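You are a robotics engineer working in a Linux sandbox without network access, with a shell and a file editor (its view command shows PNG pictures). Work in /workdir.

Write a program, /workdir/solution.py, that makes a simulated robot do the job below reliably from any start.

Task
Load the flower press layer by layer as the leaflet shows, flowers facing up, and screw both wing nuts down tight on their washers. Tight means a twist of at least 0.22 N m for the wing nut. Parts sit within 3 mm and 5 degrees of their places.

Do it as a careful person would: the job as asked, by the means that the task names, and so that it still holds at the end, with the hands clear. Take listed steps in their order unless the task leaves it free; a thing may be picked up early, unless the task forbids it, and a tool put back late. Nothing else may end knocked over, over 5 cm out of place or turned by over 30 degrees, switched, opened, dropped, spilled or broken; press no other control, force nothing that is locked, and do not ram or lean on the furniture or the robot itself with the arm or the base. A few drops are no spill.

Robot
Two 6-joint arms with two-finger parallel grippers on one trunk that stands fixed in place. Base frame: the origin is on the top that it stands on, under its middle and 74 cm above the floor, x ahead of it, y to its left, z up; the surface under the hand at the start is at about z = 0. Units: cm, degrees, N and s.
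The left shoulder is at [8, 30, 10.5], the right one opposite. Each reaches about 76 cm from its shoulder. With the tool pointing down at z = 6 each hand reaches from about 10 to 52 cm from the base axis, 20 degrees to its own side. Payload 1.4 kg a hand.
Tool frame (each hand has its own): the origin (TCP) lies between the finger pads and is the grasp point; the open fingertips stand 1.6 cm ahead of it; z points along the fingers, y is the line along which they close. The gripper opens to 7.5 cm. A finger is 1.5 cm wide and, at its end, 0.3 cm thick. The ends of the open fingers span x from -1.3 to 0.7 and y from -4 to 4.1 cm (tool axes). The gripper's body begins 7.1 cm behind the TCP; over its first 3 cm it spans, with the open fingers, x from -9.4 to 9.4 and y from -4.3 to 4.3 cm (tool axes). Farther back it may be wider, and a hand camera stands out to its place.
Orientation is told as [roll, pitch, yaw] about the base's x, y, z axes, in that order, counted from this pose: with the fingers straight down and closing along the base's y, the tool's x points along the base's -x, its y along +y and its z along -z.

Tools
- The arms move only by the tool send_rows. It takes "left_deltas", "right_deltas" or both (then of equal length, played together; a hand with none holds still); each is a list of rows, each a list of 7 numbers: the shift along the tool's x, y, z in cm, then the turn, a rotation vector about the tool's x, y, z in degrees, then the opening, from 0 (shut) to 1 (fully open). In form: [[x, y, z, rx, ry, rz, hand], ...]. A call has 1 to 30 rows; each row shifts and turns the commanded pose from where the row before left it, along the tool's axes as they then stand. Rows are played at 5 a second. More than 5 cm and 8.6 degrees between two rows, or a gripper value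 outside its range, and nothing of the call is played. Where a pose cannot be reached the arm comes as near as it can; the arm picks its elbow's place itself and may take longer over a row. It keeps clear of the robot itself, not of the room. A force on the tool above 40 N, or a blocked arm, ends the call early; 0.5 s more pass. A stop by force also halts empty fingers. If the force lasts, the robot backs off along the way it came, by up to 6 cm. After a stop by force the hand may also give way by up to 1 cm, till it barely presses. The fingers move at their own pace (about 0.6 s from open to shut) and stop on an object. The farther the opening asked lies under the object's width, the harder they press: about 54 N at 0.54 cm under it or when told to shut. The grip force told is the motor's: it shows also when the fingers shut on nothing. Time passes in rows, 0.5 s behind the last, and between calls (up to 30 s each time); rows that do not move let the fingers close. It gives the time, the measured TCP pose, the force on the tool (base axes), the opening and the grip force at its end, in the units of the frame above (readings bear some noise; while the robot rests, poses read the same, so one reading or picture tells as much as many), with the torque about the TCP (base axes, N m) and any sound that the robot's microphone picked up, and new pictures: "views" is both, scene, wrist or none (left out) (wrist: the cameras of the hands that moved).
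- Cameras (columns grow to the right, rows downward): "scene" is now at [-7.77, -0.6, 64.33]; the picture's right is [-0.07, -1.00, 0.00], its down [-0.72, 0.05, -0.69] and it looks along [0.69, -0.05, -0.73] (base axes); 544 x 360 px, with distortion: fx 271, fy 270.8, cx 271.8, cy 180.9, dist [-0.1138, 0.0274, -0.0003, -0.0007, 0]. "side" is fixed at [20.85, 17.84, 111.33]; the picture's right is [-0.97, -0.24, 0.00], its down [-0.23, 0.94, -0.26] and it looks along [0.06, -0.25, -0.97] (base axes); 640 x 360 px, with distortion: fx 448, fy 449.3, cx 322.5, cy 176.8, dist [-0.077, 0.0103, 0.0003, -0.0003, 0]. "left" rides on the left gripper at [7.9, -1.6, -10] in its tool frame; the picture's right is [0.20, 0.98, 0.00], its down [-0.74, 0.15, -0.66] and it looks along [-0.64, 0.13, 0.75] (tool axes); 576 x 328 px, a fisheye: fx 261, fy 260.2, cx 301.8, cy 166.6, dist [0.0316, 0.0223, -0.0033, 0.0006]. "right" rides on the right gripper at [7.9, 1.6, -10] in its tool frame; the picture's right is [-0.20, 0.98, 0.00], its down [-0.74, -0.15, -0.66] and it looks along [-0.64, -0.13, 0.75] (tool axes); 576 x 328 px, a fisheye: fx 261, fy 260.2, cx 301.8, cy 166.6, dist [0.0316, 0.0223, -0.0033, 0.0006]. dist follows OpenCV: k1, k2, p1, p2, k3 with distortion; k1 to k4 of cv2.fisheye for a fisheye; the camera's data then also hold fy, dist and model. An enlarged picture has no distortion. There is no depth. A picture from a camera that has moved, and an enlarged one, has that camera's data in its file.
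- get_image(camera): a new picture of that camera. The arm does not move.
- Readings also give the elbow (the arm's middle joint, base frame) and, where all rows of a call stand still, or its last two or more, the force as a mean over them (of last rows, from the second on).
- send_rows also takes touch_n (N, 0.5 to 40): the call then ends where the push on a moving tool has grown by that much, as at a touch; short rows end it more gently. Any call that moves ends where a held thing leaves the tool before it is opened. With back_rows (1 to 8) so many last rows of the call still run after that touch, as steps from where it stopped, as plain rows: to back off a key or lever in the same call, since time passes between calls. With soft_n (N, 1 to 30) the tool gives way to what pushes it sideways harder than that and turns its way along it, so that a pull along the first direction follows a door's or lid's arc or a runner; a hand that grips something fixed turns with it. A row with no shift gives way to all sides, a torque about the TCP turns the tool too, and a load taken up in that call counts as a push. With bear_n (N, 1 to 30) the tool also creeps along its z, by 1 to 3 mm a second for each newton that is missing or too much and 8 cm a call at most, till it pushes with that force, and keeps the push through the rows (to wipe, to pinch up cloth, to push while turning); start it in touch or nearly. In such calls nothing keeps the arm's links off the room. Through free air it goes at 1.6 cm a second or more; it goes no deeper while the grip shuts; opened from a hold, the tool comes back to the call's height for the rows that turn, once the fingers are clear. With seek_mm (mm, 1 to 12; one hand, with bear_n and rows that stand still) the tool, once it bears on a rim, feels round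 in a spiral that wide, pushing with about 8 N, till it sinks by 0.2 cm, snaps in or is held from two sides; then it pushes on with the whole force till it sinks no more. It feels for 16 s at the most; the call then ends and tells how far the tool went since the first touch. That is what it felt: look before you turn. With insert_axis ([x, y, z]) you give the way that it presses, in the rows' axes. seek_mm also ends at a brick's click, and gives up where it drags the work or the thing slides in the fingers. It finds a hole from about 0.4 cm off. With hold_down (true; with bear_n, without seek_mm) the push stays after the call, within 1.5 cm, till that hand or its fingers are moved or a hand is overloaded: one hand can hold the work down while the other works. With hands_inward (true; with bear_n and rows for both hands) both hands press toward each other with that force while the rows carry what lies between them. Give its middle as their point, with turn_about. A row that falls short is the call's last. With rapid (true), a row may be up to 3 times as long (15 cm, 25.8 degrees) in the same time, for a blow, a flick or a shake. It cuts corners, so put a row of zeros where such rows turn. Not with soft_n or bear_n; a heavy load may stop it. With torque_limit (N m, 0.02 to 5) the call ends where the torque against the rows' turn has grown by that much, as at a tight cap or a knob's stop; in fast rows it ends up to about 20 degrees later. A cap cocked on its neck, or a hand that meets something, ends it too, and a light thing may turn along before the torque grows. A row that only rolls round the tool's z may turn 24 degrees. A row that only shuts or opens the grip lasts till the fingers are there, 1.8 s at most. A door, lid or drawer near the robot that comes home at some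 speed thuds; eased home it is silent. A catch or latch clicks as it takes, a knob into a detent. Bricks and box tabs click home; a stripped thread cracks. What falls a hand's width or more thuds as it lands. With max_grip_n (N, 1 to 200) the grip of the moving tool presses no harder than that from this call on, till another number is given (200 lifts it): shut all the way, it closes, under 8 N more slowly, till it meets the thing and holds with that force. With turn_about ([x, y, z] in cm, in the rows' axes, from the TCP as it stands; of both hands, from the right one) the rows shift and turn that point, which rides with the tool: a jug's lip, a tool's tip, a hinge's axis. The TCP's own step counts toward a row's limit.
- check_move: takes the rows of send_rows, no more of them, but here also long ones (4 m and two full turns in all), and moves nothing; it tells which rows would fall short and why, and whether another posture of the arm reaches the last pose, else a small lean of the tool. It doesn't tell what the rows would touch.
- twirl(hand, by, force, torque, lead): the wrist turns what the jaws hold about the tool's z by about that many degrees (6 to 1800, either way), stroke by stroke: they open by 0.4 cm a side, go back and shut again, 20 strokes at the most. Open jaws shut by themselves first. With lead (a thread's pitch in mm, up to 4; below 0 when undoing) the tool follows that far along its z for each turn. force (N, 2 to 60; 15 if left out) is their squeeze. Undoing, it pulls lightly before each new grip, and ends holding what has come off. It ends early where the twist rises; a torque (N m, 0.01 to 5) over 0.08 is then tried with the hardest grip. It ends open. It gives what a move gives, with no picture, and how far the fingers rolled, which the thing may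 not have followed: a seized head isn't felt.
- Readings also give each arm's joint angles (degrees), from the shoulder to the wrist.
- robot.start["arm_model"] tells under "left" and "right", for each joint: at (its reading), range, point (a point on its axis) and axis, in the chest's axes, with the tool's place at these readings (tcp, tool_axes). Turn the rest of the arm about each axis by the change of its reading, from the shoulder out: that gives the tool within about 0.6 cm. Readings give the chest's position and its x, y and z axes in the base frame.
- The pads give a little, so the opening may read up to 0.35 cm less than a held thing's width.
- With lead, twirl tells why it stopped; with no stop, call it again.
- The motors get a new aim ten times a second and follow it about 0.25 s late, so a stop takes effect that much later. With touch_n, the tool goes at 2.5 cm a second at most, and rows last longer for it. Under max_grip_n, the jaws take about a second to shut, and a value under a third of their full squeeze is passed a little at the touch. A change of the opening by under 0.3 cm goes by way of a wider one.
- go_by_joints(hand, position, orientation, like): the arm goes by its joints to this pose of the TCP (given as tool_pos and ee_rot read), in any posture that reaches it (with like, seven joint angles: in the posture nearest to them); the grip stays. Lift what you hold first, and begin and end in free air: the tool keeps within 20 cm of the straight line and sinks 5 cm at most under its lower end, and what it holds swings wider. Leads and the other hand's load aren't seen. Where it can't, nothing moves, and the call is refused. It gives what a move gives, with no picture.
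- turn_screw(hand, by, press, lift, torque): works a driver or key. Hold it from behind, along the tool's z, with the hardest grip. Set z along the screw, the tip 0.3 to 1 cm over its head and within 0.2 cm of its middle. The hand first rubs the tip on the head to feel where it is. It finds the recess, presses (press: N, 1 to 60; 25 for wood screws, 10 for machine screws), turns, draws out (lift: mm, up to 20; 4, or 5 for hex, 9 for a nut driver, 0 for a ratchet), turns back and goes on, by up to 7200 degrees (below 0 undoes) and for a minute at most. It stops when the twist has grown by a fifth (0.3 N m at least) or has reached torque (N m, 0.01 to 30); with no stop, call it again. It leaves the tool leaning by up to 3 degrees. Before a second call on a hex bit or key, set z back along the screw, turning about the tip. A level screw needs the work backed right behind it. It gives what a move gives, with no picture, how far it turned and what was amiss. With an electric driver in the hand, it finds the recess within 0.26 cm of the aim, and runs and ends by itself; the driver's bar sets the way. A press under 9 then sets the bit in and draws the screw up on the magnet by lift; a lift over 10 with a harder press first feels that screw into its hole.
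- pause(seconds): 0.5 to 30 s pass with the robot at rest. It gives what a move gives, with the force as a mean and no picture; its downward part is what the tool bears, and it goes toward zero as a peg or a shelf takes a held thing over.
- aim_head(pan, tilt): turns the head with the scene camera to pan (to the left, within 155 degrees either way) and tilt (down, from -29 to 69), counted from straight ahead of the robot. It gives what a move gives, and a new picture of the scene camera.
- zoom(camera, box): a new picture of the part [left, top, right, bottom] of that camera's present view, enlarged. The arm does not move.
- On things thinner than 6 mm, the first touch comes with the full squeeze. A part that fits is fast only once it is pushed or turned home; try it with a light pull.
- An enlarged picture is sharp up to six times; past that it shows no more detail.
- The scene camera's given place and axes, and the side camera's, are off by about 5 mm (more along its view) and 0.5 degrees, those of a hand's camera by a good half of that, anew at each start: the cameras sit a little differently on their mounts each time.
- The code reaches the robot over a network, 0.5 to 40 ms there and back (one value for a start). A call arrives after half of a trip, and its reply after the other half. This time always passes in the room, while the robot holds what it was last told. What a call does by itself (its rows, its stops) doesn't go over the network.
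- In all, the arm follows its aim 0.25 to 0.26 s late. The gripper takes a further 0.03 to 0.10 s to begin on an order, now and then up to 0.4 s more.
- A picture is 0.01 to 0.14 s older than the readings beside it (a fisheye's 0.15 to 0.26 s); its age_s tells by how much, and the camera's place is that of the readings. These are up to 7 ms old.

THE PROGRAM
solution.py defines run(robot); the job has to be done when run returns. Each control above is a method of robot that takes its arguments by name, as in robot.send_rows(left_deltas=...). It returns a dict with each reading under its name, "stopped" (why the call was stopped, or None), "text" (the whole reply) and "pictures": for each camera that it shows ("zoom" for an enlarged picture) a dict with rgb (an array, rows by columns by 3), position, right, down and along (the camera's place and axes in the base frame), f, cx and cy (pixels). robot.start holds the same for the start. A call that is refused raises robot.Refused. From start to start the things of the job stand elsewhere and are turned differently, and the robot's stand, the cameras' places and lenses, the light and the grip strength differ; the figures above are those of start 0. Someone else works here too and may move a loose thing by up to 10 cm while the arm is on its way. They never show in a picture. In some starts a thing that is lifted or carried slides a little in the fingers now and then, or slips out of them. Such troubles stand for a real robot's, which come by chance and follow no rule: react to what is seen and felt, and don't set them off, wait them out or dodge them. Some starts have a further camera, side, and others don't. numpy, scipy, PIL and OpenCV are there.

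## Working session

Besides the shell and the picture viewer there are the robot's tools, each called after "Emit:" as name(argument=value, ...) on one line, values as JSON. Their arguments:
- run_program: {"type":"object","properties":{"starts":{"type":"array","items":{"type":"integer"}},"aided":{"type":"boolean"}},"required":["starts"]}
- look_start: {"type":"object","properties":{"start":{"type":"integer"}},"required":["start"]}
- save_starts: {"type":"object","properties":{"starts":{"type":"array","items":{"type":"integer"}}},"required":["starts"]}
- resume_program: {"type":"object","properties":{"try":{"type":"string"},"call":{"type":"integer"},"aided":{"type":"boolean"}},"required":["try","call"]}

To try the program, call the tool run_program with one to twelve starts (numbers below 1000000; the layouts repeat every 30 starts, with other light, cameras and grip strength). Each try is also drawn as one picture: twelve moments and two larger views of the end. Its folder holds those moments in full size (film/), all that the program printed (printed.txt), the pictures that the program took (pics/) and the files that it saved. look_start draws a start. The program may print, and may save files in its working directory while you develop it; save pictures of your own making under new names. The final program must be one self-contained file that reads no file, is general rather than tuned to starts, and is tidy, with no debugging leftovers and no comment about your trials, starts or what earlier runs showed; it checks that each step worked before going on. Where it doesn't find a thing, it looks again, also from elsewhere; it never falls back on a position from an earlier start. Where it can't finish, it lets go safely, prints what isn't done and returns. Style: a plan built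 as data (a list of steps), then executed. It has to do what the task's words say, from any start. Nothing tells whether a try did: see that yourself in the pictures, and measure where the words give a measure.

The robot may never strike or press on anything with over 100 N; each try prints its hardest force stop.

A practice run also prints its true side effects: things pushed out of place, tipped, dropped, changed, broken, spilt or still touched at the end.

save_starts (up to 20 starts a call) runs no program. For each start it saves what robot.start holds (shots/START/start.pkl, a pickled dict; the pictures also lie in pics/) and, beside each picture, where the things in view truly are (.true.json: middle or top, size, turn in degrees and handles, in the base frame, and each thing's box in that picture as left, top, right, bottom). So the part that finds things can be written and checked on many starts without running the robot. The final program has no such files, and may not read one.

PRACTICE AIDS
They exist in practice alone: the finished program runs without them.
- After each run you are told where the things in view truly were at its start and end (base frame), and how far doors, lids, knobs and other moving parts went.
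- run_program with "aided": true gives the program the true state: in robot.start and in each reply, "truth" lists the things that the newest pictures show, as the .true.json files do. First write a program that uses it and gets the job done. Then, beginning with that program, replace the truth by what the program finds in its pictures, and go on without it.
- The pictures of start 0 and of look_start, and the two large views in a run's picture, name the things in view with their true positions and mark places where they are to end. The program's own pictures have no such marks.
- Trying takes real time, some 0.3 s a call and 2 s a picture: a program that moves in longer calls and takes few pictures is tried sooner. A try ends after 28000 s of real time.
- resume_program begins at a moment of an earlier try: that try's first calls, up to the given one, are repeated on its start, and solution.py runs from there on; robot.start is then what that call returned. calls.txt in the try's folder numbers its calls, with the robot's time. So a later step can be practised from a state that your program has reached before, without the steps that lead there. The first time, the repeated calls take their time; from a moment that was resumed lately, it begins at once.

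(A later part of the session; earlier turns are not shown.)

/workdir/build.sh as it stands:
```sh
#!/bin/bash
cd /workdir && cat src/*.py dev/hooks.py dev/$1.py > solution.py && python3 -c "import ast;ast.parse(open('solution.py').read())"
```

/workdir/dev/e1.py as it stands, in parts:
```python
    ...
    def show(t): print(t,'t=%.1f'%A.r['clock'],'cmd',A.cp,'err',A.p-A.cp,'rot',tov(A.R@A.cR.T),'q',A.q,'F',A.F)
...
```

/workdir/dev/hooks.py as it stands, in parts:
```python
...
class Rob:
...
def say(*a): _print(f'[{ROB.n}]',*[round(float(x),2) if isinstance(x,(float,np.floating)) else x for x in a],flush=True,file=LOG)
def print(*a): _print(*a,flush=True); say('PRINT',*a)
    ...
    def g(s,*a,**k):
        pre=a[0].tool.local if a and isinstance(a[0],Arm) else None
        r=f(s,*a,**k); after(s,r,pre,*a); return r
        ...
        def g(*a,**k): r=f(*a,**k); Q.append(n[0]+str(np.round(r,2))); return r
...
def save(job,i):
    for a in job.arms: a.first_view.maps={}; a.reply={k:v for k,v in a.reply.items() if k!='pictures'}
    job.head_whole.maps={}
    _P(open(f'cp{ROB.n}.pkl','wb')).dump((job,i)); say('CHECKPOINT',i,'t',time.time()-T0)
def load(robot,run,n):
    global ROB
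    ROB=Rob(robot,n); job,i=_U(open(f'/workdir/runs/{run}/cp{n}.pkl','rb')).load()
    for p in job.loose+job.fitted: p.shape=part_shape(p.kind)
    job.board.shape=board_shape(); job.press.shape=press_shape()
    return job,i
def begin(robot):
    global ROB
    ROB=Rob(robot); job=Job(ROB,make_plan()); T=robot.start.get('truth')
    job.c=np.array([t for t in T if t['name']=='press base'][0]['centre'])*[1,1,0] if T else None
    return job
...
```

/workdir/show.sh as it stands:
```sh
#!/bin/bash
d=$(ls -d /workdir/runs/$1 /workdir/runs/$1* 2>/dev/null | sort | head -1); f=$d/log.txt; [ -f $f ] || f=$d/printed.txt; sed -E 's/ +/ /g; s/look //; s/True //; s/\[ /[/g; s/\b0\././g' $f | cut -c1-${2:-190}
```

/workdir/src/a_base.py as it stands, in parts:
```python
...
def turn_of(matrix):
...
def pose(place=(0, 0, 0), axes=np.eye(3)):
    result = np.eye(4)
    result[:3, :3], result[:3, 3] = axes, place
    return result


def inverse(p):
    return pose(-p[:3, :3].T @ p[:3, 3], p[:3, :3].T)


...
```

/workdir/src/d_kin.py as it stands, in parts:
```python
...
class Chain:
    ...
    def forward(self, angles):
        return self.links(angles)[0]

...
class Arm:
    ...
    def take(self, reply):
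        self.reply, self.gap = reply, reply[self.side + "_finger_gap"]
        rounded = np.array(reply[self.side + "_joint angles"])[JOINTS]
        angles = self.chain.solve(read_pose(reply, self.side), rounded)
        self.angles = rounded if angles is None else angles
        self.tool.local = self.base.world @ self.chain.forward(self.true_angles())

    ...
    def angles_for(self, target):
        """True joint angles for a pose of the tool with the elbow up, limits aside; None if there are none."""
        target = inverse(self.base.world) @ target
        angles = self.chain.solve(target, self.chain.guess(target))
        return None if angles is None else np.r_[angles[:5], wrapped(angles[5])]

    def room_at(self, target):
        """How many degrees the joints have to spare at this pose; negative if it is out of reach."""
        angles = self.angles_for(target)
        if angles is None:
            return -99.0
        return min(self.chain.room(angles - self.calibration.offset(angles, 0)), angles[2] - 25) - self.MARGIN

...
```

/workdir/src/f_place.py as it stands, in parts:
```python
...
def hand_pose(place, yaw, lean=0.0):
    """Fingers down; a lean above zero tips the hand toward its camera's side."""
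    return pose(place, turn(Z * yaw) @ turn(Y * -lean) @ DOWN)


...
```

```bash
cd /workdir; cat > sh2.sh <<'E'
#!/bin/bash
# usage: sh2.sh run from to
/workdir/show.sh $1 260 | grep -v -e CHECK -e calib -e found | sed -E 's/o\[([.0-9]+) [0-9. ]+\]/o\1/g; s/ press.*//; s/out of reach, approached as far as the arm can//; s/np.float64//g; s/([0-9]\.[0-9]{2})[0-9]+/\1/g; s/ \]/]/g' | awk -v a=${2:-0} -v b=${3:-99999} '{k=substr($1,2)+0} k>=a && k<=b' | awk '/barred/{n++; next} {if(n) print "   (barred x" n ")"; n=0; print}'
E
chmod +x sh2.sh; ./sh2.sh 023_start2 0 260
```

```text
[10] STEP lay card clock 5.0 9.3
[11] grasp l [-6.78 28.03 3.75] lean 20 j[18. -1. 125. 50. 71. -72.] w 5.2 gap 7.0 askew 20.0 t 26
[16] l card o.85 p1.0 tool [.22 .18 .13 -.36 -.02 .09] part [-6.81 25.51 2.6] tilt .12 bolt err [-.01 .01 -.]
[19] l card o.87 p0.99 tool [-.06 .04 -.03 .07 -.11 .05] part [-6.81 25.52 2.6] tilt .16 bolt err [-.01 .02 .]
[20] mv l [-6.69 28.04 3.83] -90 F [-.1 -.5 1.3] T .02 gap 7.01
[21] grip (0, 25) 5.12 20.7
[25] l card o.83 p0.8 tool [-.33 -. -.49 .51 -.02 .08] part [-.37 .03 8.66] tilt 1.45 bolt [.24 .29] err [-.07 .02 .06]
[31] l card o.76 p0.94 tool [.06 .02 -.02 -.05 .07 -.06] part [-.09 .02 9.02] tilt .95 bolt [.07 .63] err [-.09 .02 .02]
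[32] mv l [.01 2.68 9.1] -90 F [-.9 . .3] T .02 gap 5.12
[34] l card o.81 p0.78 tool [.03 -.01 .09 -.08 -.05 -.02] part [.02 .09 8.06] tilt .89 bolt [.2 -.37] err [-.08 -.01 -.04]
[35] mv l [.01 2.52 5.95] -90 F [-.7 -.2 1.] T -.04 gap 5.12
[36] grip (6.7,) 6.73 .1
[39] l card o.75 o.75 p0.92 tool [-.08 . .13 -. -.05 -.02] part [.04 -.01 3.79] tilt .46 bolt [.07 -4.7] err [-.06 -.01 -.01]
[39] STEP lay yellow sheet clock 68.3 9.3
[40] grasp r [1.4 -28.02 3.75] lean 20 j[-12. 17. 104. 63. 70. -103.] w 5.2 gap 7.0 askew 20.0 t 88
[46] r yellow sheet o.85 p0.86 tool [-.22 -.11 -.05 .6 -.15 -.07] part [1.41 -25.47 2.57] tilt .13 bolt err [.01 .03 -.03]
[50] r yellow sheet o.87 p0.96 tool [.05 -.03 -.03 .01 -.04 -.06] part [1.41 -25.47 2.57] tilt .18 bolt err [.01 .03 -.03]
[51] mv r [1.42 -28.01 3.8] -270 F [-.3 -.1 1.] T -.03 gap 7.01
[52] grip (0, 25) 5.12 26.1
[56] r yellow sheet o.62 o.63 p0.63 tool [-.1 -.16 -.09 -.95 -1.01 -.22] part [-.01 -.19 9.73] tilt 1.45 bolt [.25 1.4] err [-.42 .01 .13]
[63] r yellow sheet o.66 o.66 p0.61 tool [.03 -.01 .06 .08 -.04 .01] part [.12 .11 9.01] tilt 1.44 bolt [.08 .52] err [-.39 .01 .11]
[64] mv r [.17 -2.35 9.69] -270 F [. .7 8.] T -.01 gap 5.12
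[66] r yellow sheet o.69 o.69 p0.72 tool [.04 .02 .06 .01 -.04 -.16] part [.3 .18 8.63] tilt 1.19 bolt [.3 .14] err [-.3 -.02 .13]
[70] r yellow sheet o.53 o.56 p0.78 tool [-.09 -.07 -.12 -.06 -.09 .25] part [.14 -.01 10.25] tilt .8 bolt [.13 1.85] err [-.46 -.01 .25]
[77] r yellow sheet o.65 o.76 p0.82 tool [.48 .01 -.05 .13 .95 .19] part [.5 -.01 8.66] tilt 1.11 bolt [.51 .27] err [-. -.01 .06]
[80] r yellow sheet o.75 p0.92 tool [.01 -. -.02 -.06 .02 -.] part [.14 .02 8.82] tilt .35 bolt [.07 .32] err [-.06 -.08 .02]
[81] mv r [.12 -2.51 9.06] 90 F [3.1 .8 -.2] T .06 gap 5.12
[83] r yellow sheet o.82 p0.84 tool [-.12 .05 -.04 -.17 -.23 -.16] part [.05 .08 7.84] tilt .77 bolt [.07 -.64] err [-.06 -.02 -.06]
[84] mv r [.12 -2.5 6.29] 90 F [.1 .7 .9] T -.01 gap 5.12
[85] grip (6.7,) 6.73 .0
[88] r yellow sheet o.76 p0.98 tool [.5 -.17 -.09 .23 1.04 .3] part [.01 .13 4.11] tilt .33 bolt [.1 -4.38] err [.01 -.07 -.09]
[88] STEP lay blotter clock 75.3 163.8
[89] grasp l [1.39 28.03 3.75] lean 20 j[14. 16. 105. 54. 71. -76.] w 5.2 gap 7.0 askew 20.0 t 200
[93] l blotter o.91 p1.0 tool [.06 .01 -.04 -.13 -.04 .08] part [1.4 25.51 2.59] tilt .11 bolt err [-. .01 -.01]
[99] l blotter o.85 p1.0 tool [-.03 -.04 -.03 .03 -.07 .07] part [1.4 25.5 2.58] tilt .14 bolt err [. . -.02]
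[100] mv l [1.66 27.99 3.84] -90 F [-.2 -.9 .6] T .04 gap 7.04
[101] grip (0, 25) 5.12 26.2
[105] l blotter o.79 p0.78 tool [.02 .01 -.06 -.1 .08 -.13] part [.08 -.08 10.02] tilt .36 bolt [.14 1.57] err [-.02 -.08 -.08]
[109] l blotter o.78 p0.89 tool [.01 -. -. .04 -.07 .03] part [.11 .08 9.03] tilt .36 bolt [.07 .53] err [.01 -.02 -.07]
[110] mv l [.15 2.61 8.65] -90 F [2.7 -3.3 1.2] T .03 gap 5.12
[112] l blotter o.78 p0.87 tool [-.01 -.02 -. .1 .08 -.05] part [.13 .09 7.53] tilt .47 bolt [.08 -.93] err [.03 -.01 -.07]
[113] mv l [.1 2.49 6.48] -90 F [3.4 -3.5 1.1] T .05 gap 5.12
[114] grip (6.7,) 6.73 .0
[117] l blotter o.86 p0.98 tool [.07 .04 .04 -.12 .15 -.09] part [.03 -.01 4.5] tilt .19 bolt [.06 -3.98] err [-.07 -.01 -.1]
[117] STEP lay card clock 217.4 169.6
[118] grasp r [-15.01 -28.07 3.75] lean 20 j[-24. -16. 138. 67. 72. -114.] w 5.2 gap 7.0 askew 20.0 t 251
[122] r card o.85 p0.97 tool [-.12 .2 .17 .41 -.41 .12] part [-15.02 -25.5 2.57] tilt .2 bolt err [-.02 -. -.03]
[125] r card o.88 p0.92 tool [.02 .04 -.05 -.04 -.03 .09] part [-15.03 -25.49 2.58] tilt .16 bolt err [-.03 .01 -.02]
[126] mv r [-15. -28.01 3.63] -270 F [-.2 -1.2 .7] T .05 gap 7.01
[127] grip (0, 25) 5.12 21.2
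[131] r card o.75 o.76 p0.82 tool [.24 -.11 -.12 .16 .53 .27] part [.15 .19 9.62] tilt .95 bolt [.2 1.16] err [.06 -.01 -.08]
[138] r card o.81 p0.92 tool [-.04 .05 .04 -.08 -.1 -.14] part [.25 .08 9.25] tilt .16 bolt [.24 .76] err [-.05 -.02 .05]
[142] r card o.71 o.7 p0.83 tool [-.14 .02 .05 -.05 -.19 .03] part [-.07 -.01 9.01] tilt .37 bolt [.16 .55] err [-.07 -.01 .01]
[148] r card o.78 p0.92 tool [.11 .03 -.04 .03 .22 -.02] part [.2 .08 8.82] tilt .44 bolt [.15 .37] err [-. -.02 .02]
[149] mv r [.15 -2.33 9.03] 89 F [.3 -.4 3.4] T -.05 gap 5.12
[151] r card o.69 o.69 p0.93 tool [-.01 -.01 .01 .01 -.11 .01] part [.18 .17 8.1] tilt 3.0 bolt [.18 -.02] err [-.02 -.04 .]
[155] r card o.68 o.68 p0.72 tool [.07 -.07 -.04 -.08 .26 .02] part [.1 .03 9.78] tilt 1.31 bolt [.03 1.32] err [-.1 .03 -.02]
[159] r card o.78 p0.85 tool [.04 -.02 -.01 .13 .13 .08] part [.1 .01 8.98] tilt .63 bolt [.17 .48] err [-. .01 -.02]
[163] r card o.77 p0.86 tool [.03 .05 -.03 -.07 .14 -.04] part [.27 .05 8.71] tilt .84 bolt [.03 .21] err [-.02 -.05 .01]
[164] mv r [.37 -2.35 9.49] 90 F [2.7 -.3 5.6] T .07 gap 5.12
[166] r card o.83 p0.79 tool [-.1 -.05 .06 -.11 -.34 -.03] part [.32 .04 8.52] tilt 1.66 bolt [.05 .02] err [-.08 .04 .02]
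[170] r card o.77 p0.79 tool [.05 .02 -.04 .08 .13 -.01] part [.24 .04 9.86] tilt .52 bolt [.08 1.38] err [-.05 -.06 .06]
[175] r card o.77 p0.83 tool [.06 -.02 -.03 .05 .1 .03] part [.31 .04 8.9] tilt .09 bolt [.05 .4] err [-.09 .04 -.]
[176] mv r [.27 -2.45 9.47] 90 F [.5 1.1 10.3] T .14 gap 5.12
[178] r card o.77 p0.91 tool [-.02 .02 .06 -.03 -.04 -.13] part [.26 .02 8.51] tilt .3 bolt [.05 .03] err [-.04 .02 .01]
[182] r card o.74 o.74 p0.86 tool [-.03 -.04 -.06 -.04 -.02 .19] part [.21 -.04 9.78] tilt .31 bolt [.1 1.32] err [-.09 -.04 -.02]
[187] r card o.78 p0.88 tool [.05 .03 .03 .02 .05 -.01] part [.39 .03 8.85] tilt .14 bolt [.11 .37] err [-.01 .03 .05]
[194] r card o.79 p0.9 tool [.02 .01 -. -. -.02 .01] part [.35 -.04 8.97] tilt .2 bolt [.11 .5] err [-.05 -.04 -.03]
[198] r card o.79 p0.84 tool [-.01 -.01 -.01 .01 .06 -.06] part [.33 -.04 8.98] tilt .13 bolt [.07 .49] err [-.07 -.04 -.02]
[199] mv r [.3 -2.52 9.48] 90 F [1.6 -1.3 10.4] T .09 gap 5.12
[201] r card o.81 p0.91 tool [-.01 .02 .05 . -.13 -.03] part [.32 -.04 8.5] tilt .21 bolt [.07 .01] err [-.08 -.04 .]
[205] r card o.75 p0.81 tool [-.04 .04 -.06 -.02 .15 .06] part [.17 .05 10.04] tilt .39 bolt [.17 1.59] err [-.14 -.05 .04]
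[208] r card o.75 p0.89 tool [.06 -.04 -. .03 .01 -.04] part [.4 .03 8.89] tilt .24 bolt [.12 .42] err [-.1 .03 -.01]
[215] r card o.8 p0.89 tool [-.04 .01 .01 .02 -.05 .06] part [.32 -.02 8.87] tilt .43 bolt [.05 .38] err [-.08 -.02 -.03]
[216] mv r [.31 -2.43 9.48] 89 F [.3 -.2 10.] T .01 gap 5.12
[218] r card o.85 p0.87 tool [.06 -.01 .04 -.08 -.07 -.] part [.41 .02 8.49] tilt .55 bolt [.13 -.01] err [-.09 .02 -.01]
[219] PRINT lay card: the card does not go over the bolt
[222] mv r [-14.94 -28.06 3.92] -270 F [.6 -.5 1.3] T .02 gap 5.12
[223] grip (6.7,) 6.73 .0
[231] grasp r [-14.9 -26.64 3.75] lean 20 j[-19. -18. 139. 66. 71. -110.] w 5.2 gap 7.0 askew 20.0 t 505
[234] r card o.85 p0.94 tool [. .06 -. -.03 .01 .02] part [-14.92 -25.58 2.58] tilt .16 bolt err [-.02 .02 -.02]
[237] r card o.87 p1.0 tool [-. .01 . .01 -.02 -.07] part [-14.92 -25.58 2.58] tilt .19 bolt err [-.02 .02 -.02]
[238] mv r [-14.83 -26.63 3.74] -270 F [.8 1.2 1.6] T -.04 gap 7.04
[239] grip (0, 25) 5.12 26.3
[243] r card o.61 o.61 p0.82 tool [-.1 .05 -. -.08 -.22 -.04] part [.23 -.05 9.93] tilt 1.07 bolt [.11 1.46] err [-.17 -.05 .13]
[246] r card o.84 p0.85 tool [.12 .01 -.02 -.02 .14 .05] part [.39 -.01 8.99] tilt 1.41 bolt [.12 .52] err [-.02 -.01 -.01]
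[250] r card o.72 o.73 p0.64 tool [-.31 .01 .05 -.04 -.53 -.08] part [.02 -.04 9.03] tilt 1.0 bolt [.31 .54] err [-.38 -.04 .13]
[254] r card o.68 o.68 p0.51 tool [-.11 -.05 .05 .03 -.36 -.11] part [.15 -.02 9.15] tilt 2.56 bolt [.19 .66] err [-.54 -.02 .25]
[255] mv r [.28 -1.17 9.71] -270 F [1.3 -.5 7.4] T .02 gap 5.12
[257] r card o.87 p0.94 tool [.19 .02 -.06 -.13 .28 .24] part [.53 -.1 8.54] tilt 2.78 bolt [.34 .04] err [-.08 . .04]
```

```bash
cd /workdir; ./show.sh 023_start2 300 | grep -o -E '^\[[0-9]+\]|press \[.*' | paste -sd' ' | grep -o -E '\[[0-9]+\] press \[[^]]*\]' | sed 's/ press//' | paste -sd' ' | cut -c1-1500; python3 -c "
from PIL import Image
im=Image.open('runs/023_start2/o0198_card.jpg'); print(im.size)
a=im.crop((0,0,576,328)).resize((1152,656),Image.LANCZOS); b=im.crop((576,0,im.size[0],im.size[1])); b=b.resize((1152,int(1152*b.size[1]/b.size[0])),Image.LANCZOS)
o=Image.new('RGB',(1152,656+b.size[1])); o.paste(a,(0,0)); o.paste(b,(0,656)); o.save('tmp/m.jpg'); print(o.size)"
```

```text
[25] [-.14 -.02 -.16] [31] [-.12 -.02 -.31] [34] [-.12 -.03 -.33] [39] [.06 .04 -.13] [56] [.08 .03 -.18] [63] [.08 .05 -.23] [66] [.08 .05 -.22] [70] [.05 .04 -.04] [77] [.08 .05 -.3 ] [80] [.08 .05 -.25] [83] [.07 .04 -.29] [88] [.06 .05 -.27] [105] [.06 .03 -.32] [109] [.07 .03 -.33] [112] [.07 .05 -.25] [117] [.04 .05 -.3 ] [131] [.06 .03 -.37] [138] [.06 .03 -.29] [142] [.07 .04 -.33] [148] [.07 .05 -.28] [151] [.08 .05 -.21] [155] [.09 .04 -.15] [159] [.26 .03 -.21] [163] [.28 .02 -.18] [166] [.28 .03 -.21] [170] [.28 -. -.23] [175] [.29 .01 -.2 ] [178] [.28 .02 -.22] [182] [.29 . -.27] [187] [.3 .01 -.24] [194] [.3 .01 -.24] [198] [.3 .01 -.23] [201] [.29 .02 -.21] [205] [.29 -.01 -.24] [208] [.3 .01 -.21] [215] [.3 .02 -.22] [218] [.29 .03 -.22] [243] [.29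 . -.25] [246] [.29 .01 -.22] [250] [.3 .02 -.23] [254] [.31 .02 -.22] [257] [.31 .02 -.19] [261] [.3 -.01 -.23] [266] [.3 -.01 -.23] [289] [.31 -.01 -.24] [296] [.3 .01 -.2 ] [301] [.29 -.01 -.21] [307] [.32 .01 -.18] [310] [.29 -. -.21] [314] [.32 -.01 -.24] [319] [.31 .01 -.19] [326] [.29 -.01 -.2 ] [332] [.31 .02 -.21] [335] [.3 . -.21] [339] [.33 -.01 -.25] [346] [.33 .02 -.22] [353] [.31 . -.25] [356] [.32 .01 -.22] [359] [.32 .01 -.22] [363] [.32 -.01 -.26] [370] [.31 .01 -.25] [374] [.31 .02 -.19] [379] [.33 .01 -.2 ] [382] [.33 .01 -.21] [386] [.31 -. -.24] [391] [.32 .01 -.2 ] [395] [.33 . -.2 ] [402] [.31 -.01 -.26] [405] [.33 .01 -.26] [430] [.34 -. -.24] [436] [.33 .01 -.21] [439] [.32 .04 -.21] [443] [.
(1120, 358)
(1152, 1414)
```

View /workdir/tmp/m.jpg

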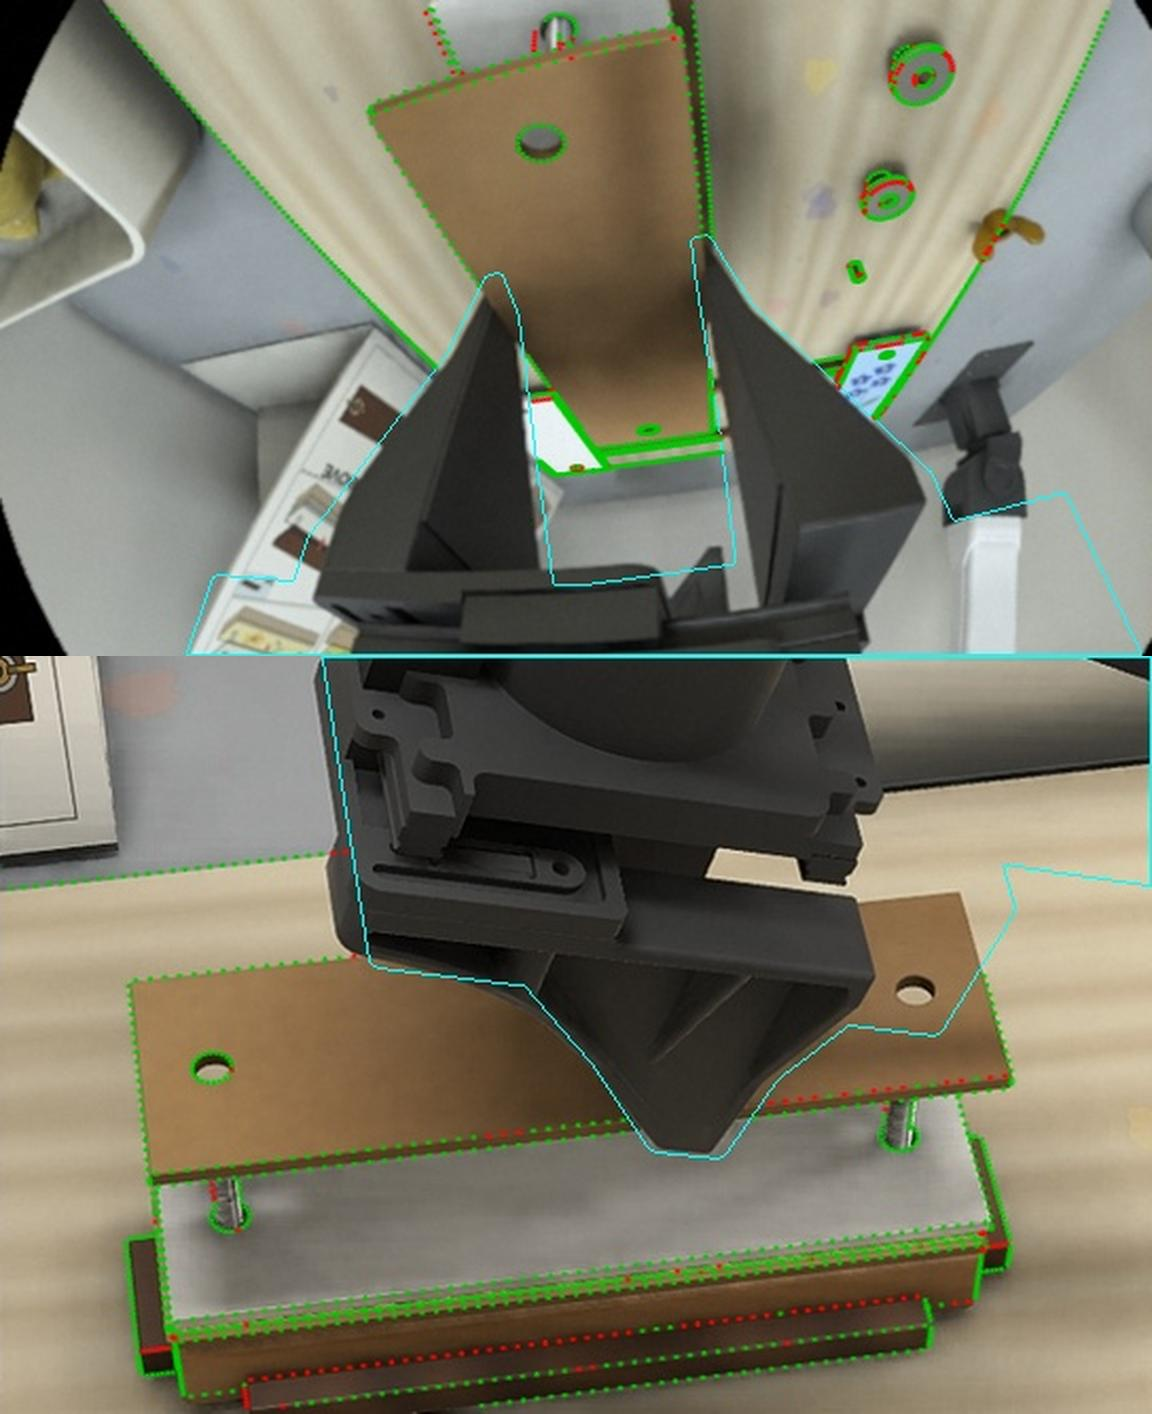

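```bash
cd /workdir; python3 - <<'E'
import pickle,glob,collections
for run in sorted(glob.glob('runs/02*')):
    c=collections.Counter()
    for f in sorted(glob.glob(run+'/look*.pkl')):
        T=pickle.load(open(f,'rb'))[2]
        for t in T:
            if t['name']=='press base': c[str(t['centre'])+str(t.get('yaw'))]+=1
    if c and ('023' in run or len(c)>1): print(run,dict(c))
print([t for t in T if 'press' in t['name']][:2])
E
./sh2.sh 023_start15 0 520 | grep -v -e ' mv ' -e 'grip' | sed -E 's/ tool \[[^]]*\]//' | cut -c1-150
```

```text
runs/023_start15 {'[37.5, 7.0, 5.1]-90.0': 71, '[37.5, 7.1, 5.1]-90.0': 40, '[37.5, 7.0, 5.2]-90.0': 1}
runs/023_start2 {'[37.5, -8.0, 5.1]-90.0': 5, '[37.5, -7.9, 5.1]-90.0': 53, '[37.6, -7.9, 5.1]-90.0': 89}
[{'name': 'press card', 'centre': [37.6, -8.0, 4.0], 'size': [17.6, 5.2, 0.4], 'yaw': -90.0, 'tilt': 0, 'foot_top_z': [3.8, 4.2]}, {'name': 'press card', 'centre': [38.3, -8.0, 9.1], 'size': [17.6, 5.2, 0.4], 'yaw': 90.0, 'tilt': 1, 'foot_top_z': [8.8, 9.3]}]
[10] STEP lay card clock 6.7 9.6
[11] grasp l [-6.83 27.97 3.82] lean 19 j[-15. 3. 121. 62. 71. -106.] w 5.2 gap 7.0 askew 20.0 t 28
[16] l card o.76 p1.0 part [-6.82 25.49 2.6] tilt .13 bolt err [-.02 -.01 -.]
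[20] l card o.76 p1.0 part [-6.82 25.48 2.58] tilt .2 bolt err [-.02 -.02 -.02]
[26] l card o.56 o.56 p0.88 part [-.39 -.04 9.88] tilt .69 bolt [.31 1.42] err [-.09 -.04 -.02]
[31] l card o.66 o.66 p0.87 part [-.18 -.02 8.99] tilt .33 bolt [.08 .51] err [-.08 -.02 -.01]
[34] l card o.61 o.61 p0.78 part [-.06 -.12 7.97] tilt 1.06 bolt [.08 -.43] err [-.07 -.01 -.03]
[39] l card o.68 o.68 p0.95 part [-.06 -.13 3.74] tilt .39 bolt [.08 -4.73] err [-.06 -.03 -.06]
[39] STEP lay yellow sheet clock 70.9 9.6
[40] grasp r [1.39 -28.01 3.75] lean 20 j[13. 17. 104. 54. 71. -75.] w 5.2 gap 7.0 askew 20.0 t 93
[46] r yellow sheet o.82 p0.92 part [1.39 -25.46 2.58] tilt .03 bolt err [-.01 .04 -.02]
[50] r yellow sheet o.81 p0.99 part [1.39 -25.45 2.58] tilt .09 bolt err [-.01 .05 -.02]
[57] r yellow sheet o.64 o.72 p0.93 part [.56 -.42 9.64] tilt 1.68 bolt [.75 1.3] err [-.04 -.12 -.06]
[62] r yellow sheet o.74 o.74 p0.94 part [-.18 -.27 8.88] tilt .8 bolt [.29 .48] err [-.08 -.08 -.02]
[65] r yellow sheet o.77 p0.95 part [-.01 -.03 8.92] tilt .25 bolt [.05 .44] err [-.01 -.02 .02]
[68] r yellow sheet o.77 p0.89 part [.05 .01 7.52] tilt .41 bolt [.12 -.98] err [-.05 -.09 .02]
[73] r yellow sheet o.81 p0.97 part [.02 -.09 4.21] tilt .33 bolt [.08 -4.29] err [-.08 -.09 .01]
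[73] STEP lay blotter clock 77.9 138.2
[74] grasp l [1.39 28.01 3.75] lean 20 j[-12. 19. 101. 64. 70. -103.] w 5.2 gap 7.0 askew 20.0 t 164
[78] l blotter o.75 p0.81 part [1.38 25.51 2.64] tilt .37 bolt err [-.02 .01 .04]
[81] l blotter o.79 p0.92 part [1.39 25.5 2.62] tilt .4 bolt err [-.01 . .02]
[88] l blotter o.54 o.55 p0.83 part [-.09 -.1 9.87] tilt .48 bolt [.08 1.43] err [-.09 -.1 -.03]
[95] l blotter o.66 o.65 p0.71 part [-.02 -.04 8.97] tilt .13 bolt [.05 .47] err [-.02 -.04 -.03]
[98] l blotter o.64 o.64 p0.85 part [.01 -.01 7.75] tilt .12 bolt [.09 -.74] err [-.1 -.11 .05]
[103] l blotter o.59 o.59 p0.8 part [-.02 -.02 4.6] tilt .12 bolt [.06 -3.89] err [-.12 -.12 -.]
[103] STEP lay card clock 197.2 144.7
[104] grasp r [-14.99 -27.98 3.75] lean 20 j[25. -19. 139. 50. 72. -63.] w 5.2 gap 7.0 askew 20.0 t 228
[108] r card o.44 o.8 p0.94 part [-15.01 -25.45 2.57] tilt .07 bolt err [-.01 .05 -.03]
[110] r card o.68 o.65 p0.99 part [-15.01 -25.42 2.57] tilt .34 bolt err [-.01 .07 -.03]
[116] r card o.73 o.73 p0.94 part [-.08 .03 10.07] tilt .49 bolt [.08 1.59] err [-.08 -.07 -.03]
[121] r card o.74 o.74 p0.94 part [-.12 -.02 8.86] tilt .68 bolt [.1 .44] err [-.12 -.02 -.04]
[124] r card o.83 p0.91 part [-.07 .02 7.73] tilt .37 bolt [.09 -.74] err [-.07 -.08 .03]
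[129] r card o.76 p0.99 part [.01 .03 4.98] tilt .33 bolt [.12 -3.48] err [-.09 -.07 -.02]
[129] STEP lay blue sheet clock 204.0 250.9
[130] grasp l [-15.01 28.01 3.75] lean 20 j[-23. -14. 136. 66. 72. -114.] w 5.2 gap 7.0 askew 20.0 t 281
[134] l blue sheet o.85 p0.98 part [-15.03 25.48 2.62] tilt .35 bolt err [-.03 -.02 .02]
[137] l blue sheet o.91 p0.99 part [-15.03 25.5 2.63] tilt .29 bolt err [-.03 -. .03]
[143] l blue sheet o.58 o.6 p0.77 part [-.09 -.25 9.87] tilt .48 bolt [.2 1.4] err [-.08 -.05 -.03]
[147] l blue sheet o.5 o.5 p0.83 part [-.11 -. 9.1] tilt .17 bolt [.08 .62] err [-.01 -.1 -.]
[150] l blue sheet o.65 o.65 p0.83 part [.01 .11 7.65] tilt .3 bolt [.14 -.82] err [-.09 -.09 .05]
[155] l blue sheet o.56 o.56 p0.67 part [.04 .13 5.24] tilt 3.78 bolt [.14 -3.24] err [-.08 -.07 -.16]
[155] PRINT lay blue sheet: the blue sheet does not lie in its place
[166] l blue sheet o.82 p0.9 part [.09 .13 5.32] tilt .15 bolt [.16 -3.18] err [-.01 -.07 -.08]
[166] STEP lay blotter clock 323.6 307.1
[167] grasp l [9.64 28.04 3.75] lean 20 j[-10. 37. 74. 72. 70. -101.] w 5.2 gap 7.0 askew 20.0 t 366
[170] l blotter o.71 o.72 p0.93 part [9.63 25.5 2.61] tilt .29 bolt err [.03 .01 .01]
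[173] l blotter o.64 o.64 p0.83 part [9.63 25.5 2.61] tilt .34 bolt err [.03 . .01]
[180] l blotter o.62 o.62 p0.76 part [-.05 -.01 10.03] tilt .53 bolt [.02 1.6] err [-.05 -.11 .03]
[184] l blotter o.7 o.69 p0.85 part [-.03 .08 9.05] tilt .29 bolt [.09 .58] err [-.03 -.12 -.05]
[187] l blotter o.61 o.61 p0.81 part [-.01 .09 7.97] tilt .44 bolt [.11 -.48] err [-.11 -.11 .07]
[192] l blotter o.63 o.62 p0.9 part [.05 .07 5.77] tilt .25 bolt [.08 -2.7] err [-.05 -.03 -.03]
[192] STEP lay plate clock 374.1 307.1
[193] grasp r [-6.82 -27.95 4.3] lean 20 j[18. -1. 123. 51. 71. -71.] w 5.2 gap 7.0 askew 20.0 t 440
[197] r plate o.77 p0.95 part [-6.82 -25.46 2.6] tilt .11 bolt err [-.02 .04 -.]
[200] r plate o.63 o.63 p0.96 part [-6.83 -25.39 2.61] tilt .67 bolt err [-.03 .1 .01]
[206] r plate o.81 p0.96 part [-.04 -.01 9.68] tilt .76 bolt [.04 1.22] err [-.03 -.1 -.02]
[210] r plate o.84 p0.94 part [-.01 .02 8.57] tilt 1.76 bolt [.04 .29] err [-.02 -.07 -.03]
[213] r plate o.95 p0.86 part [-.06 -.04 7.5] tilt .29 bolt [.07 -.97] err [-.06 -.04 -.]
[218] r plate o.73 o.71 p0.9 part [-.1 -.11 6.09] tilt .36 bolt [.17 -2.38] err [. -. -.01]
[218] STEP lay washer clock 381.5 423.6
   (barred x17)
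[235] PRINT lay washer: the washer cannot be taken where it lies
[244] grasp l [-10.98 3. 3.9] lean 0 j[34. 8. 116. 56. 90. 79.] w 2.19 gap 3.99 askew .0 t 522
[248] l washer o.89 p0.92 part [-11.09 2.95 2.82] tilt .14 bolt err [-.09 -.05 .07]
[253] l washer o.81 p0.92 part [-11.1 2.94 2.81] tilt .17 bolt err [-.1 -.06 .06]
[260] l washer o.93 p0.72 part [.14 7.13 10.02] tilt 1.9 bolt [.21 1.52] err [-.06 -.07 .17]
[267] l washer o.94 p0.67 part [.11 7.3 8.9] tilt .93 bolt [.12 .4] err [. -. .05]
[271] l washer o.94 p0.78 part [.01 7.33 8.96] tilt .7 bolt [.05 .46] err [.01 -.07 .01]
[275] l washer o.9 p0.63 part [.05 7.35 7.88] tilt 1.09 bolt [.11 -.62] err [-.05 .05 -.07]
[281] l washer o.93 p0.71 part [-.03 7.24 7.36] tilt 1.52 bolt [.05 -1.14] err [-.03 -.06 .01]
[281] STEP lay washer clock 488.6 435.8
   (barred x11)
[293] grasp r [-10.98 -2.99 3.9] lean 0 j[65. 29. 87. 63. 90. -100.] w 2.19 gap 3.99 askew .0 t 604
[299] r washer o.67 o.87 p0.91 part [-11.03 -2.97 2.84] tilt .6 bolt err [-.03 .03 .09]
[300] grasp r [-11.02 -2.97 4.04] lean 1 j[52. 30. 86. 64. 89. 97.] w 2.19 gap 3.99 askew .0 t 620
[305] r washer o.8 p0.9 part [-11.07 -3.02 2.82] tilt .42 bolt err [-.06 -.02 .07]
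[309] r washer o.74 o.74 p0.89 part [-11.07 -2.97 2.82] tilt .28 bolt err [-.07 .03 .07]
[317] r washer o.83 p0.74 part [.2 -6.99 9.77] tilt 2.08 bolt [.36 1.27] err [-. -.09 .02]
[321] r washer o.85 p0.7 part [-.08 -7.23 8.88] tilt .34 bolt [.12 .38] err [.02 -.03 -.07]
[327] r washer o.85 p0.75 part [.02 -7.29 8.89] tilt .15 bolt [.02 .39] err [.02 -.09 -.06]
[331] r washer o.85 p0.76 part [.08 -7.29 8.01] tilt .3 bolt [.05 -.49] err [-.02 -.09 -.04]
[337] r washer o.86 p0.78 part [.06 -7.28 7.33] tilt 1.8 bolt [.03 -1.17] err [-.04 -.07 -.02]
[337] STEP screw_on nut clock 496.2 560.4
   (barred x20)
[360] grasp r [-22.12 8.5 1.77] lean 35 j[72. 33. 89. 34. 64. -45.] w 1.5 gap 2.4 askew 35.11 t 709
[365] r nut o.44 o.86 m[.68 .78] part [-22.46 9.09 .01] tilt .93 bolt err [-.07 -.02 -.01]
   (barred x7)
[377] r nut o.89 m[.7 .61] m[.7 .61] part [-22.51 9.07 .01] tilt .67 bolt err [-.11 -.04 -.01]
   (barred x8)
[392] r nut o.84 m[.75 .21] m[.75 .63] part [-22.6 8.69 2.85] tilt .89 bolt [22.64 -5.65] err [-.08 -.1 .03]
[393] rest [-7. . 1.8] .0 r [-7. -.45 3.55] lean 30 j[53. 27. 94. 35. 73. -33.]
[398] r nut o.46 o.66 m[.83 .39] m[.77 .65] part [-6.84 .33 4.98] tilt 1.58 bolt [9.72 -3.52] err [-.06 -.18 .15]
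[403] r nut o.67 o.67 m[.78 .39] m[.75 .58] part [-6.95 -.03 2.64] tilt .17 bolt [10.07 -5.86] err [-.06 -.12 .12]
[409] grasp l [-7.57 .04 4.06] lean 0 j[38. 23. 96. 61. 90. 38.] w 3.94 gap 5.74 askew 1.1 t 803
[413] l nut o.88 m[.87 .87] part [-6.9 .18 1.8] tilt .25 bolt err [-. .08 -.02]
[417] l nut o.85 m[.82 .81] part [-6.89 .17 1.81] tilt .51 bolt err [.01 .06 -.02]
[425] l nut o.94 m[.85 .65] m[.86 .65] part [.07 7.39 10.1] tilt 2.21 bolt [.12 1.6] err [-.06 -.09 -.03]
[430] l nut o.95 m[.87 .64] m[.88 .64] part [-.02 7.36 8.99] tilt .42 bolt [.06 .49] err [-.01 -.04 .07]
[435] l nut o.96 m[.86 .6] m[.87 .6] part [. 7.33 9.06] tilt .24 bolt [.04 .56] err [-. -.07 .04]
[439] l nut o.93 m[.79 .65] part [-.03 7.3 8.34] tilt .77 bolt [.18 -.16] err [-.04 -.1 .02]
[444] l nut o.95 m[.85 .7] part [.08 7.47 9.82] tilt 2.4 bolt [.23 1.32] err [-.03 -.08 .]
[448] l nut o.95 m[.86 .66] part [.14 7.28 8.93] tilt .19 bolt [.08 .43] err [-.06 -.02 .01]
[452] l nut o.95 m[.85 .69] part [.27 7.22 8.93] tilt .37 bolt [.06 .43] err [-.04 -.09 .]
[457] l nut o.96 m[.8 .7] part [.25 7.31 8.96] tilt .27 bolt [.03 .46] err [-.05 -.09 .04]
[461] l nut o.97 m[.86 .61] m[.86 .61] part [.19 7.32 8.52] tilt .34 bolt [.07 .02] err [-.02 -.07 -.]
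[466] l nut o.92 m[.8 .68] part [.19 7.26 9.91] tilt .41 bolt [.06 1.41] err [-.1 -.04 -.01]
[470] l nut o.96 m[.85 .66] part [.2 7.3 8.83] tilt .43 bolt [.05 .33] err [-.09 -.1 .01]
[474] l nut o.98 m[.83 .57] m[.83 .61] part [.22 7.31 8.54] tilt 1.05 bolt [.05 .04] err [-.1 -.08 .02]
[479] l nut o.93 m[.85 .69] part [.14 7.33 9.95] tilt .69 bolt [.1 1.45] err [-.05 -.08 .02]
[484] l nut o.96 m[.85 .68] part [.24 7.3 8.87] tilt .27 bolt [.02 .37] err [-.06 -.11 .05]
[488] l nut o.98 m[.85 .61] m[.85 .63] part [.18 7.29 8.54] tilt 1.04 bolt [.07 .04] err [-.04 -.1 .01]
[493] l nut o.93 m[.86 .69] part [.16 7.31 9.95] tilt .52 bolt [.07 1.45] err [-.03 -.09 .03]
[497] l nut o.95 m[.84 .7] part [.22 7.2 8.85] tilt .41 bolt [.08 .35] err [-.08 -.1 .02]
[501] l nut o.96 m[.84 .66] part [.27 7.32 8.92] tilt .37 bolt [.06 .42] err [-.03 -.07 .]
[505] l nut o.96 m[.81 .69] part [.2 7.33 8.86] tilt .3 bolt [.07 .36] err [-.1 -.07 .03]
[509] l nut o.97 m[.81 .65] part [.21 7.32 8.54] tilt .7 bolt [.07 .04] err [-.1 -.07 .01]
[510] PRINT screw_on nut: the nut does not go over the bolt
```

```bash
cd /workdir; ./sh2.sh 023_start15 510 640 | grep -v -e ' mv ' | sed -E 's/ tool \[[^]]*\]//' | cut -c1-150 | head -40;  ./show.sh 023_start15 400| grep -e barred -e found | sed -E 's/found.*(wash[^n]*)?nut/found nut/' | awk '{k=substr($1,2)+0} (k>218 && k<222) || (k>337&&k<360) || (k>510 && k<535)' | cut -c1-120
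```

```text
[510] PRINT screw_on nut: the nut does not go over the bolt
[513] grip ((5.43),) 5.48 .0
[522] grasp l [-8.27 -.17 6.64] lean 0 j[39. 21. 93. 66. 90. 39.] w 3.94 gap 5.74 askew .55 t 1079
[526] l nut o.87 m[.77 .82] part [-6.99 .11 1.83] tilt .5 bolt err [-.09 . .01]
[526] PRINT screw_on nut: the nut cannot be taken where it lies
[535] grasp l [-8.27 -.16 6.64] lean 0 j[39. 21. 93. 66. 90. 39.] w 3.94 gap 5.74 askew .37 t 1158
[539] l nut o.88 m[.84 .89] part [-7.01 .1 1.87] tilt .4 bolt err [-.12 -. .04]
[539] PRINT screw_on nut: the nut cannot be taken where it lies
[550] grasp l [-8.32 -.08 5.18] lean 0 j[38. 21. 96. 63. 90. 39.] w 3.94 gap 5.74 askew 2.29 t 1244
[554] l nut o.87 m[.81 .89] part [-6.93 .13 1.75] tilt .51 bolt err [-.04 .02 -.08]
[554] PRINT screw_on nut: the nut cannot be taken where it lies
[563] grasp r [-8.29 -.15 6.65] lean 0 j[53. 49. 49. 82. 90. 54.] w 3.94 gap 5.74 askew .79 t 1315
[567] r nut o.83 m[.85 .88] part [-6.92 .11 1.74] tilt .82 bolt err [-.04 .01 -.09]
[567] PRINT screw_on nut: the nut cannot be taken where it lies
[576] grasp r [-7.76 -.05 5.63] lean 5 j[64. 34. 78. 67. 95. -116.] w 3.94 gap 5.74 askew 1.96 t 1398
[581] r nut o.93 m[.8 .91] part [-6.93 .08 1.86] tilt .38 bolt err [-.03 -.02 .04]
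[581] PRINT screw_on nut: the nut cannot be taken where it lies
[591] grasp l [-9.47 -.26 6.77] lean 5 j[41. 15. 100. 61. 93. 42.] w 3.94 gap 5.74 askew 1.11 t 1480
[595] l nut o.83 m[.8 .97] part [-6.98 .11 1.83] tilt .86 bolt err [-.09 . .01]
[596] grasp l [-7. .1 4.65] lean 0 j[37. 23. 94. 62. 90. 37.] w 3.94 gap 5.74 askew .86 t 1504
[600] l nut o.83 m[.81 .97] part [-6.93 .12 1.76] tilt .53 bolt err [-.04 .03 -.07]
[604] l nut o.81 m[.85 1.] part [-6.86 .16 1.74] tilt 1.19 bolt err [.01 .06 -.09]
[605] grasp l [-6.72 .16 4.03] lean 10 j[40. 17. 103. 52. 96. 39.] w 3.94 gap 5.74 askew 8.82 t 1525
[609] l nut o.82 m[.87 1.] part [-6.89 .14 1.75] tilt .55 bolt err [.02 .03 -.07]
[612] grip (0, 30) 3.89 31.1
[617] l nut o.93 m[.83 .74] part [.08 7.27 9.51] tilt 2.46 bolt [.16 1.01] err [-.08 -.05 -.01]
[623] l nut o.94 m[.87 .59] m[.88 .59] part [.26 7.22 9.02] tilt .28 bolt [.06 .52] err [-.04 -.08 -.]
[627] l nut o.93 m[.86 .58] m[.86 .57] part [.19 7.31 8.51] tilt .41 bolt [.08 .01] err [-.02 -.09 -.01]
[632] l nut o.94 m[.87 .61] m[.87 .63] part [.25 7.3 9.89] tilt .17 bolt [.01 1.39] err [-.05 -.1 -.03]
[636] l nut o.95 m[.87 .57] m[.88 .57] part [.24 7.31 8.99] tilt .17 bolt [.02 .49] err [-.05 -.09 -.03]
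[640] l nut o.93 m[.88 .6] m[.87 .6] part [.25 7.32 8.52] tilt .48 bolt [.05 .02] err [-.06 -.07 -.]
[219] barred l [-10.98 3.01 3.9 ] lean 0 j[34. 8. 116. 56. 90. 79.]
[220] barred l [-10.98 3.01 3.9 ] lean 0 j[34. 5. 119. 56. 90. 93.]
[221] barred l [-10.98 3.01 3.9 ] lean 0 j[35. 10. 114. 56. 90. 64.]
[340] barred l [-22.47 9.03 2.26] lean 0 j[69. -19. 144. 55. 90. -78.]
[341] barred l [-22.72 8.86 2.26] lean 0 j[40. -18. 144. 55. 90. 73.]
[342] barred l [-22.37 9.09 2.25] lean 10 j[59. -21. 144. 57. 80. -89.]
[343] barred l [-22.87 8.77 2.36] lean 10 j[32. -13. 142. 55. 81. 65.]
[344] barred l [-22.57 8.96 2.25] lean 10 j[79. -15. 144. 55. 99. -68.]
[345] barred l [-22.82 8.8 2.2 ] lean 10 j[50. -21. 144. 56. 100. 83.]
[346] barred l [-22.46 9.03 1.76] lean 0 j[55. -9. 138. 51. 90. -3.]
[347] barred l [-22.28 9.15 2.22] lean 20 j[48. -19. 143. 59. 70. -100.]
[348] barred l [-22.56 9.19 1.75] lean 10 j[54. -20. 145. 45. 89. -3.]
[349] barred l [-22.67 9.37 1.85] lean 10 j[55. 1. 132. 57. 90. -2.]
[350] barred r [-22.98 8.7 2.26] lean 0 j[75. 63. 33. 85. 90. 43.]
[351] barred r [-22.41 8.95 1.76] lean 5 j[81. 57. 44. 75. 87. -42.]
[352] barred l [-22.19 9.21 2.17] lean 30 j[38. -14. 141. 64. 62. -112.]
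[353] barred r [-22.3 8.8 1.78] lean 15 j[78. 46. 64. 60. 80. -44.]
[354] barred r [-22.56 8.97 2.83] lean 5 j[76. 57. 42. 78. 93. 43.]
[355] barred l [-22.66 9.35 1.8 ] lean 20 j[53. -33. 152. 41. 89. -4.]
[356] barred r [-22.21 8.64 1.8 ] lean 25 j[75. 38. 78. 46. 72. -45.]
[357] barred r [-23.07 8.64 2.15] lean 10 j[78. 49. 57. 67. 97. 45.]
[358] barred l [-22.67 8.9 2.22] lean 20 j[60. -20. 144. 58. 110. 93.]
[359] barred l [-22.67 8.9 2.22] lean 20 j[86. -8. 143. 55. 107. -60.]
[520] found nut[-7.59 -.04 2.81]1
[533] found nut[-7.58 -.04 2.81]1
```

```bash
cd /workdir; cat > dev/e15.py <<'E'
import re
def run(robot):
    job=begin(robot); job.base.local=pose(); a=job.arms[0]; a.take(a.reply); shown=0
    for (x,y) in ((15,16),(13,14),(14,9),(13,3),(14,-5),(13,20)):
      out=''
      for yaw in range(-180,180,30):
        t=hand_pose([x,y,2],yaw); g=a.angles_for(t)
        if g is None or a.room_at(t)<0: continue
        path=[g]+[g+m*e for m in (3,6) for e in np.vstack([np.eye(6),-np.eye(6)])]
        poses=[a.commanded]+[a.chain.forward(q) for q in path]
        rows=[[*map(float,s[:3,3]),*map(float,turn_of(s[:3,:3])),0.7] for s in (inverse(p)@q for p,q in zip(poses,poses[1:]))]
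        try: tx=robot.check_move(left_deltas=rows)['text']
        except robot.Refused as e: out+=f' {yaw}:refused'; continue
        if 'meet' in tx and shown<3: say(tx[:700]); shown+=1
        out+=f"\n   {yaw} j{g.round()} "+','.join(re.findall(r'rows? ([0-9, to-]+): the arm would meet',tx))
      say(x,y,out)
E
./build.sh e15
```

```text
(no output)
```

Emit:
run_program(starts=[15])

```text
start 15: the program ran to its end; ended at 2 s after 51 calls; force stops 0; side effects: none; picture: runs/024_start15/film.png
truly, at the start (base frame, cm): press card middle [30.7, 32.5, 2.8], turned -90.0 degrees; yellow flower sheet middle [38.9, -18.5, 2.8], turned -90.0 degrees; white blotter middle [38.9, 32.5, 2.8], turned -90.0 degrees; press card middle [22.5, -18.5, 2.8], turned -90.0 degrees; blue flower sheet middle [22.5, 32.5, 2.8], turned -90.0 degrees; white blotter middle [47.1, 32.5, 2.8], turned -90.0 degrees; press plate middle [30.7, -18.5, 3.2], turned -90.0 degrees; press washer middle [26.5, 10.0, 2.9], turned -90.0 degrees; press washer middle [26.5, 4.0, 2.9], turned -90.0 degrees; wing nut middle [15.1, 16.1, 1.1], turned 123.0 degrees; wing nut middle [13.3, 2.5, 1.1], turned -146.0 degrees; flower press leaflet middle [62.8, 36.6, 13.3], turned -90.0 degrees; press base middle [37.5, 7.0, 5.1], turned -90.0 degrees; drawing board middle [34.5, 7.0, 1.5], turned -90.0 degrees; washing basket middle [62.7, -39.0, 3.0], turned -90.0 degrees; blue painting shirt middle [63.3, -40.1, 3.8], its own corners (two of the hem, then the upper outer ends) [[61.0, -43.1, 0.5], [62.0, -37.3, 0.5], [60.1, -30.6, 0.5], [67.6, -45.1, 0.5]], the middle of its top edge [63.7, -36.6, 6.4], 17% lying open
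truly, at the end (base frame, cm): press card middle [30.7, 32.5, 2.8], turned -90.0 degrees; yellow flower sheet middle [38.9, -18.5, 2.8], turned -90.0 degrees; white blotter middle [38.9, 32.5, 2.8], turned -90.0 degrees; press card middle [22.5, -18.5, 2.8], turned -90.0 degrees; blue flower sheet middle [22.5, 32.5, 2.8], turned -90.0 degrees; white blotter middle [47.1, 32.5, 2.8], turned -90.0 degrees; press plate middle [30.7, -18.5, 3.2], turned -90.0 degrees; press washer middle [26.5, 10.0, 2.9], turned -90.0 degrees; press washer middle [26.5, 4.0, 2.9], turned -90.0 degrees; wing nut middle [15.1, 16.1, 1.1], turned 123.0 degrees; wing nut middle [13.3, 2.5, 1.1], turned -146.0 degrees; flower press leaflet middle [62.8, 36.6, 13.3], turned -90.0 degrees; press base middle [37.5, 7.0, 5.1], turned -90.0 degrees; drawing board middle [34.5, 7.0, 1.5], turned -90.0 degrees; washing basket middle [62.7, -39.0, 3.0], turned -90.0 degrees; blue painting shirt middle [63.3, -40.1, 3.8], its own corners (two of the hem, then the upper outer ends) [[61.0, -43.1, 0.5], [62.0, -37.3, 0.5], [60.1, -30.6, 0.5], [67.6, -45.1, 0.5]], the middle of its top edge [63.7, -36.6, 6.4], 17% lying open
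```

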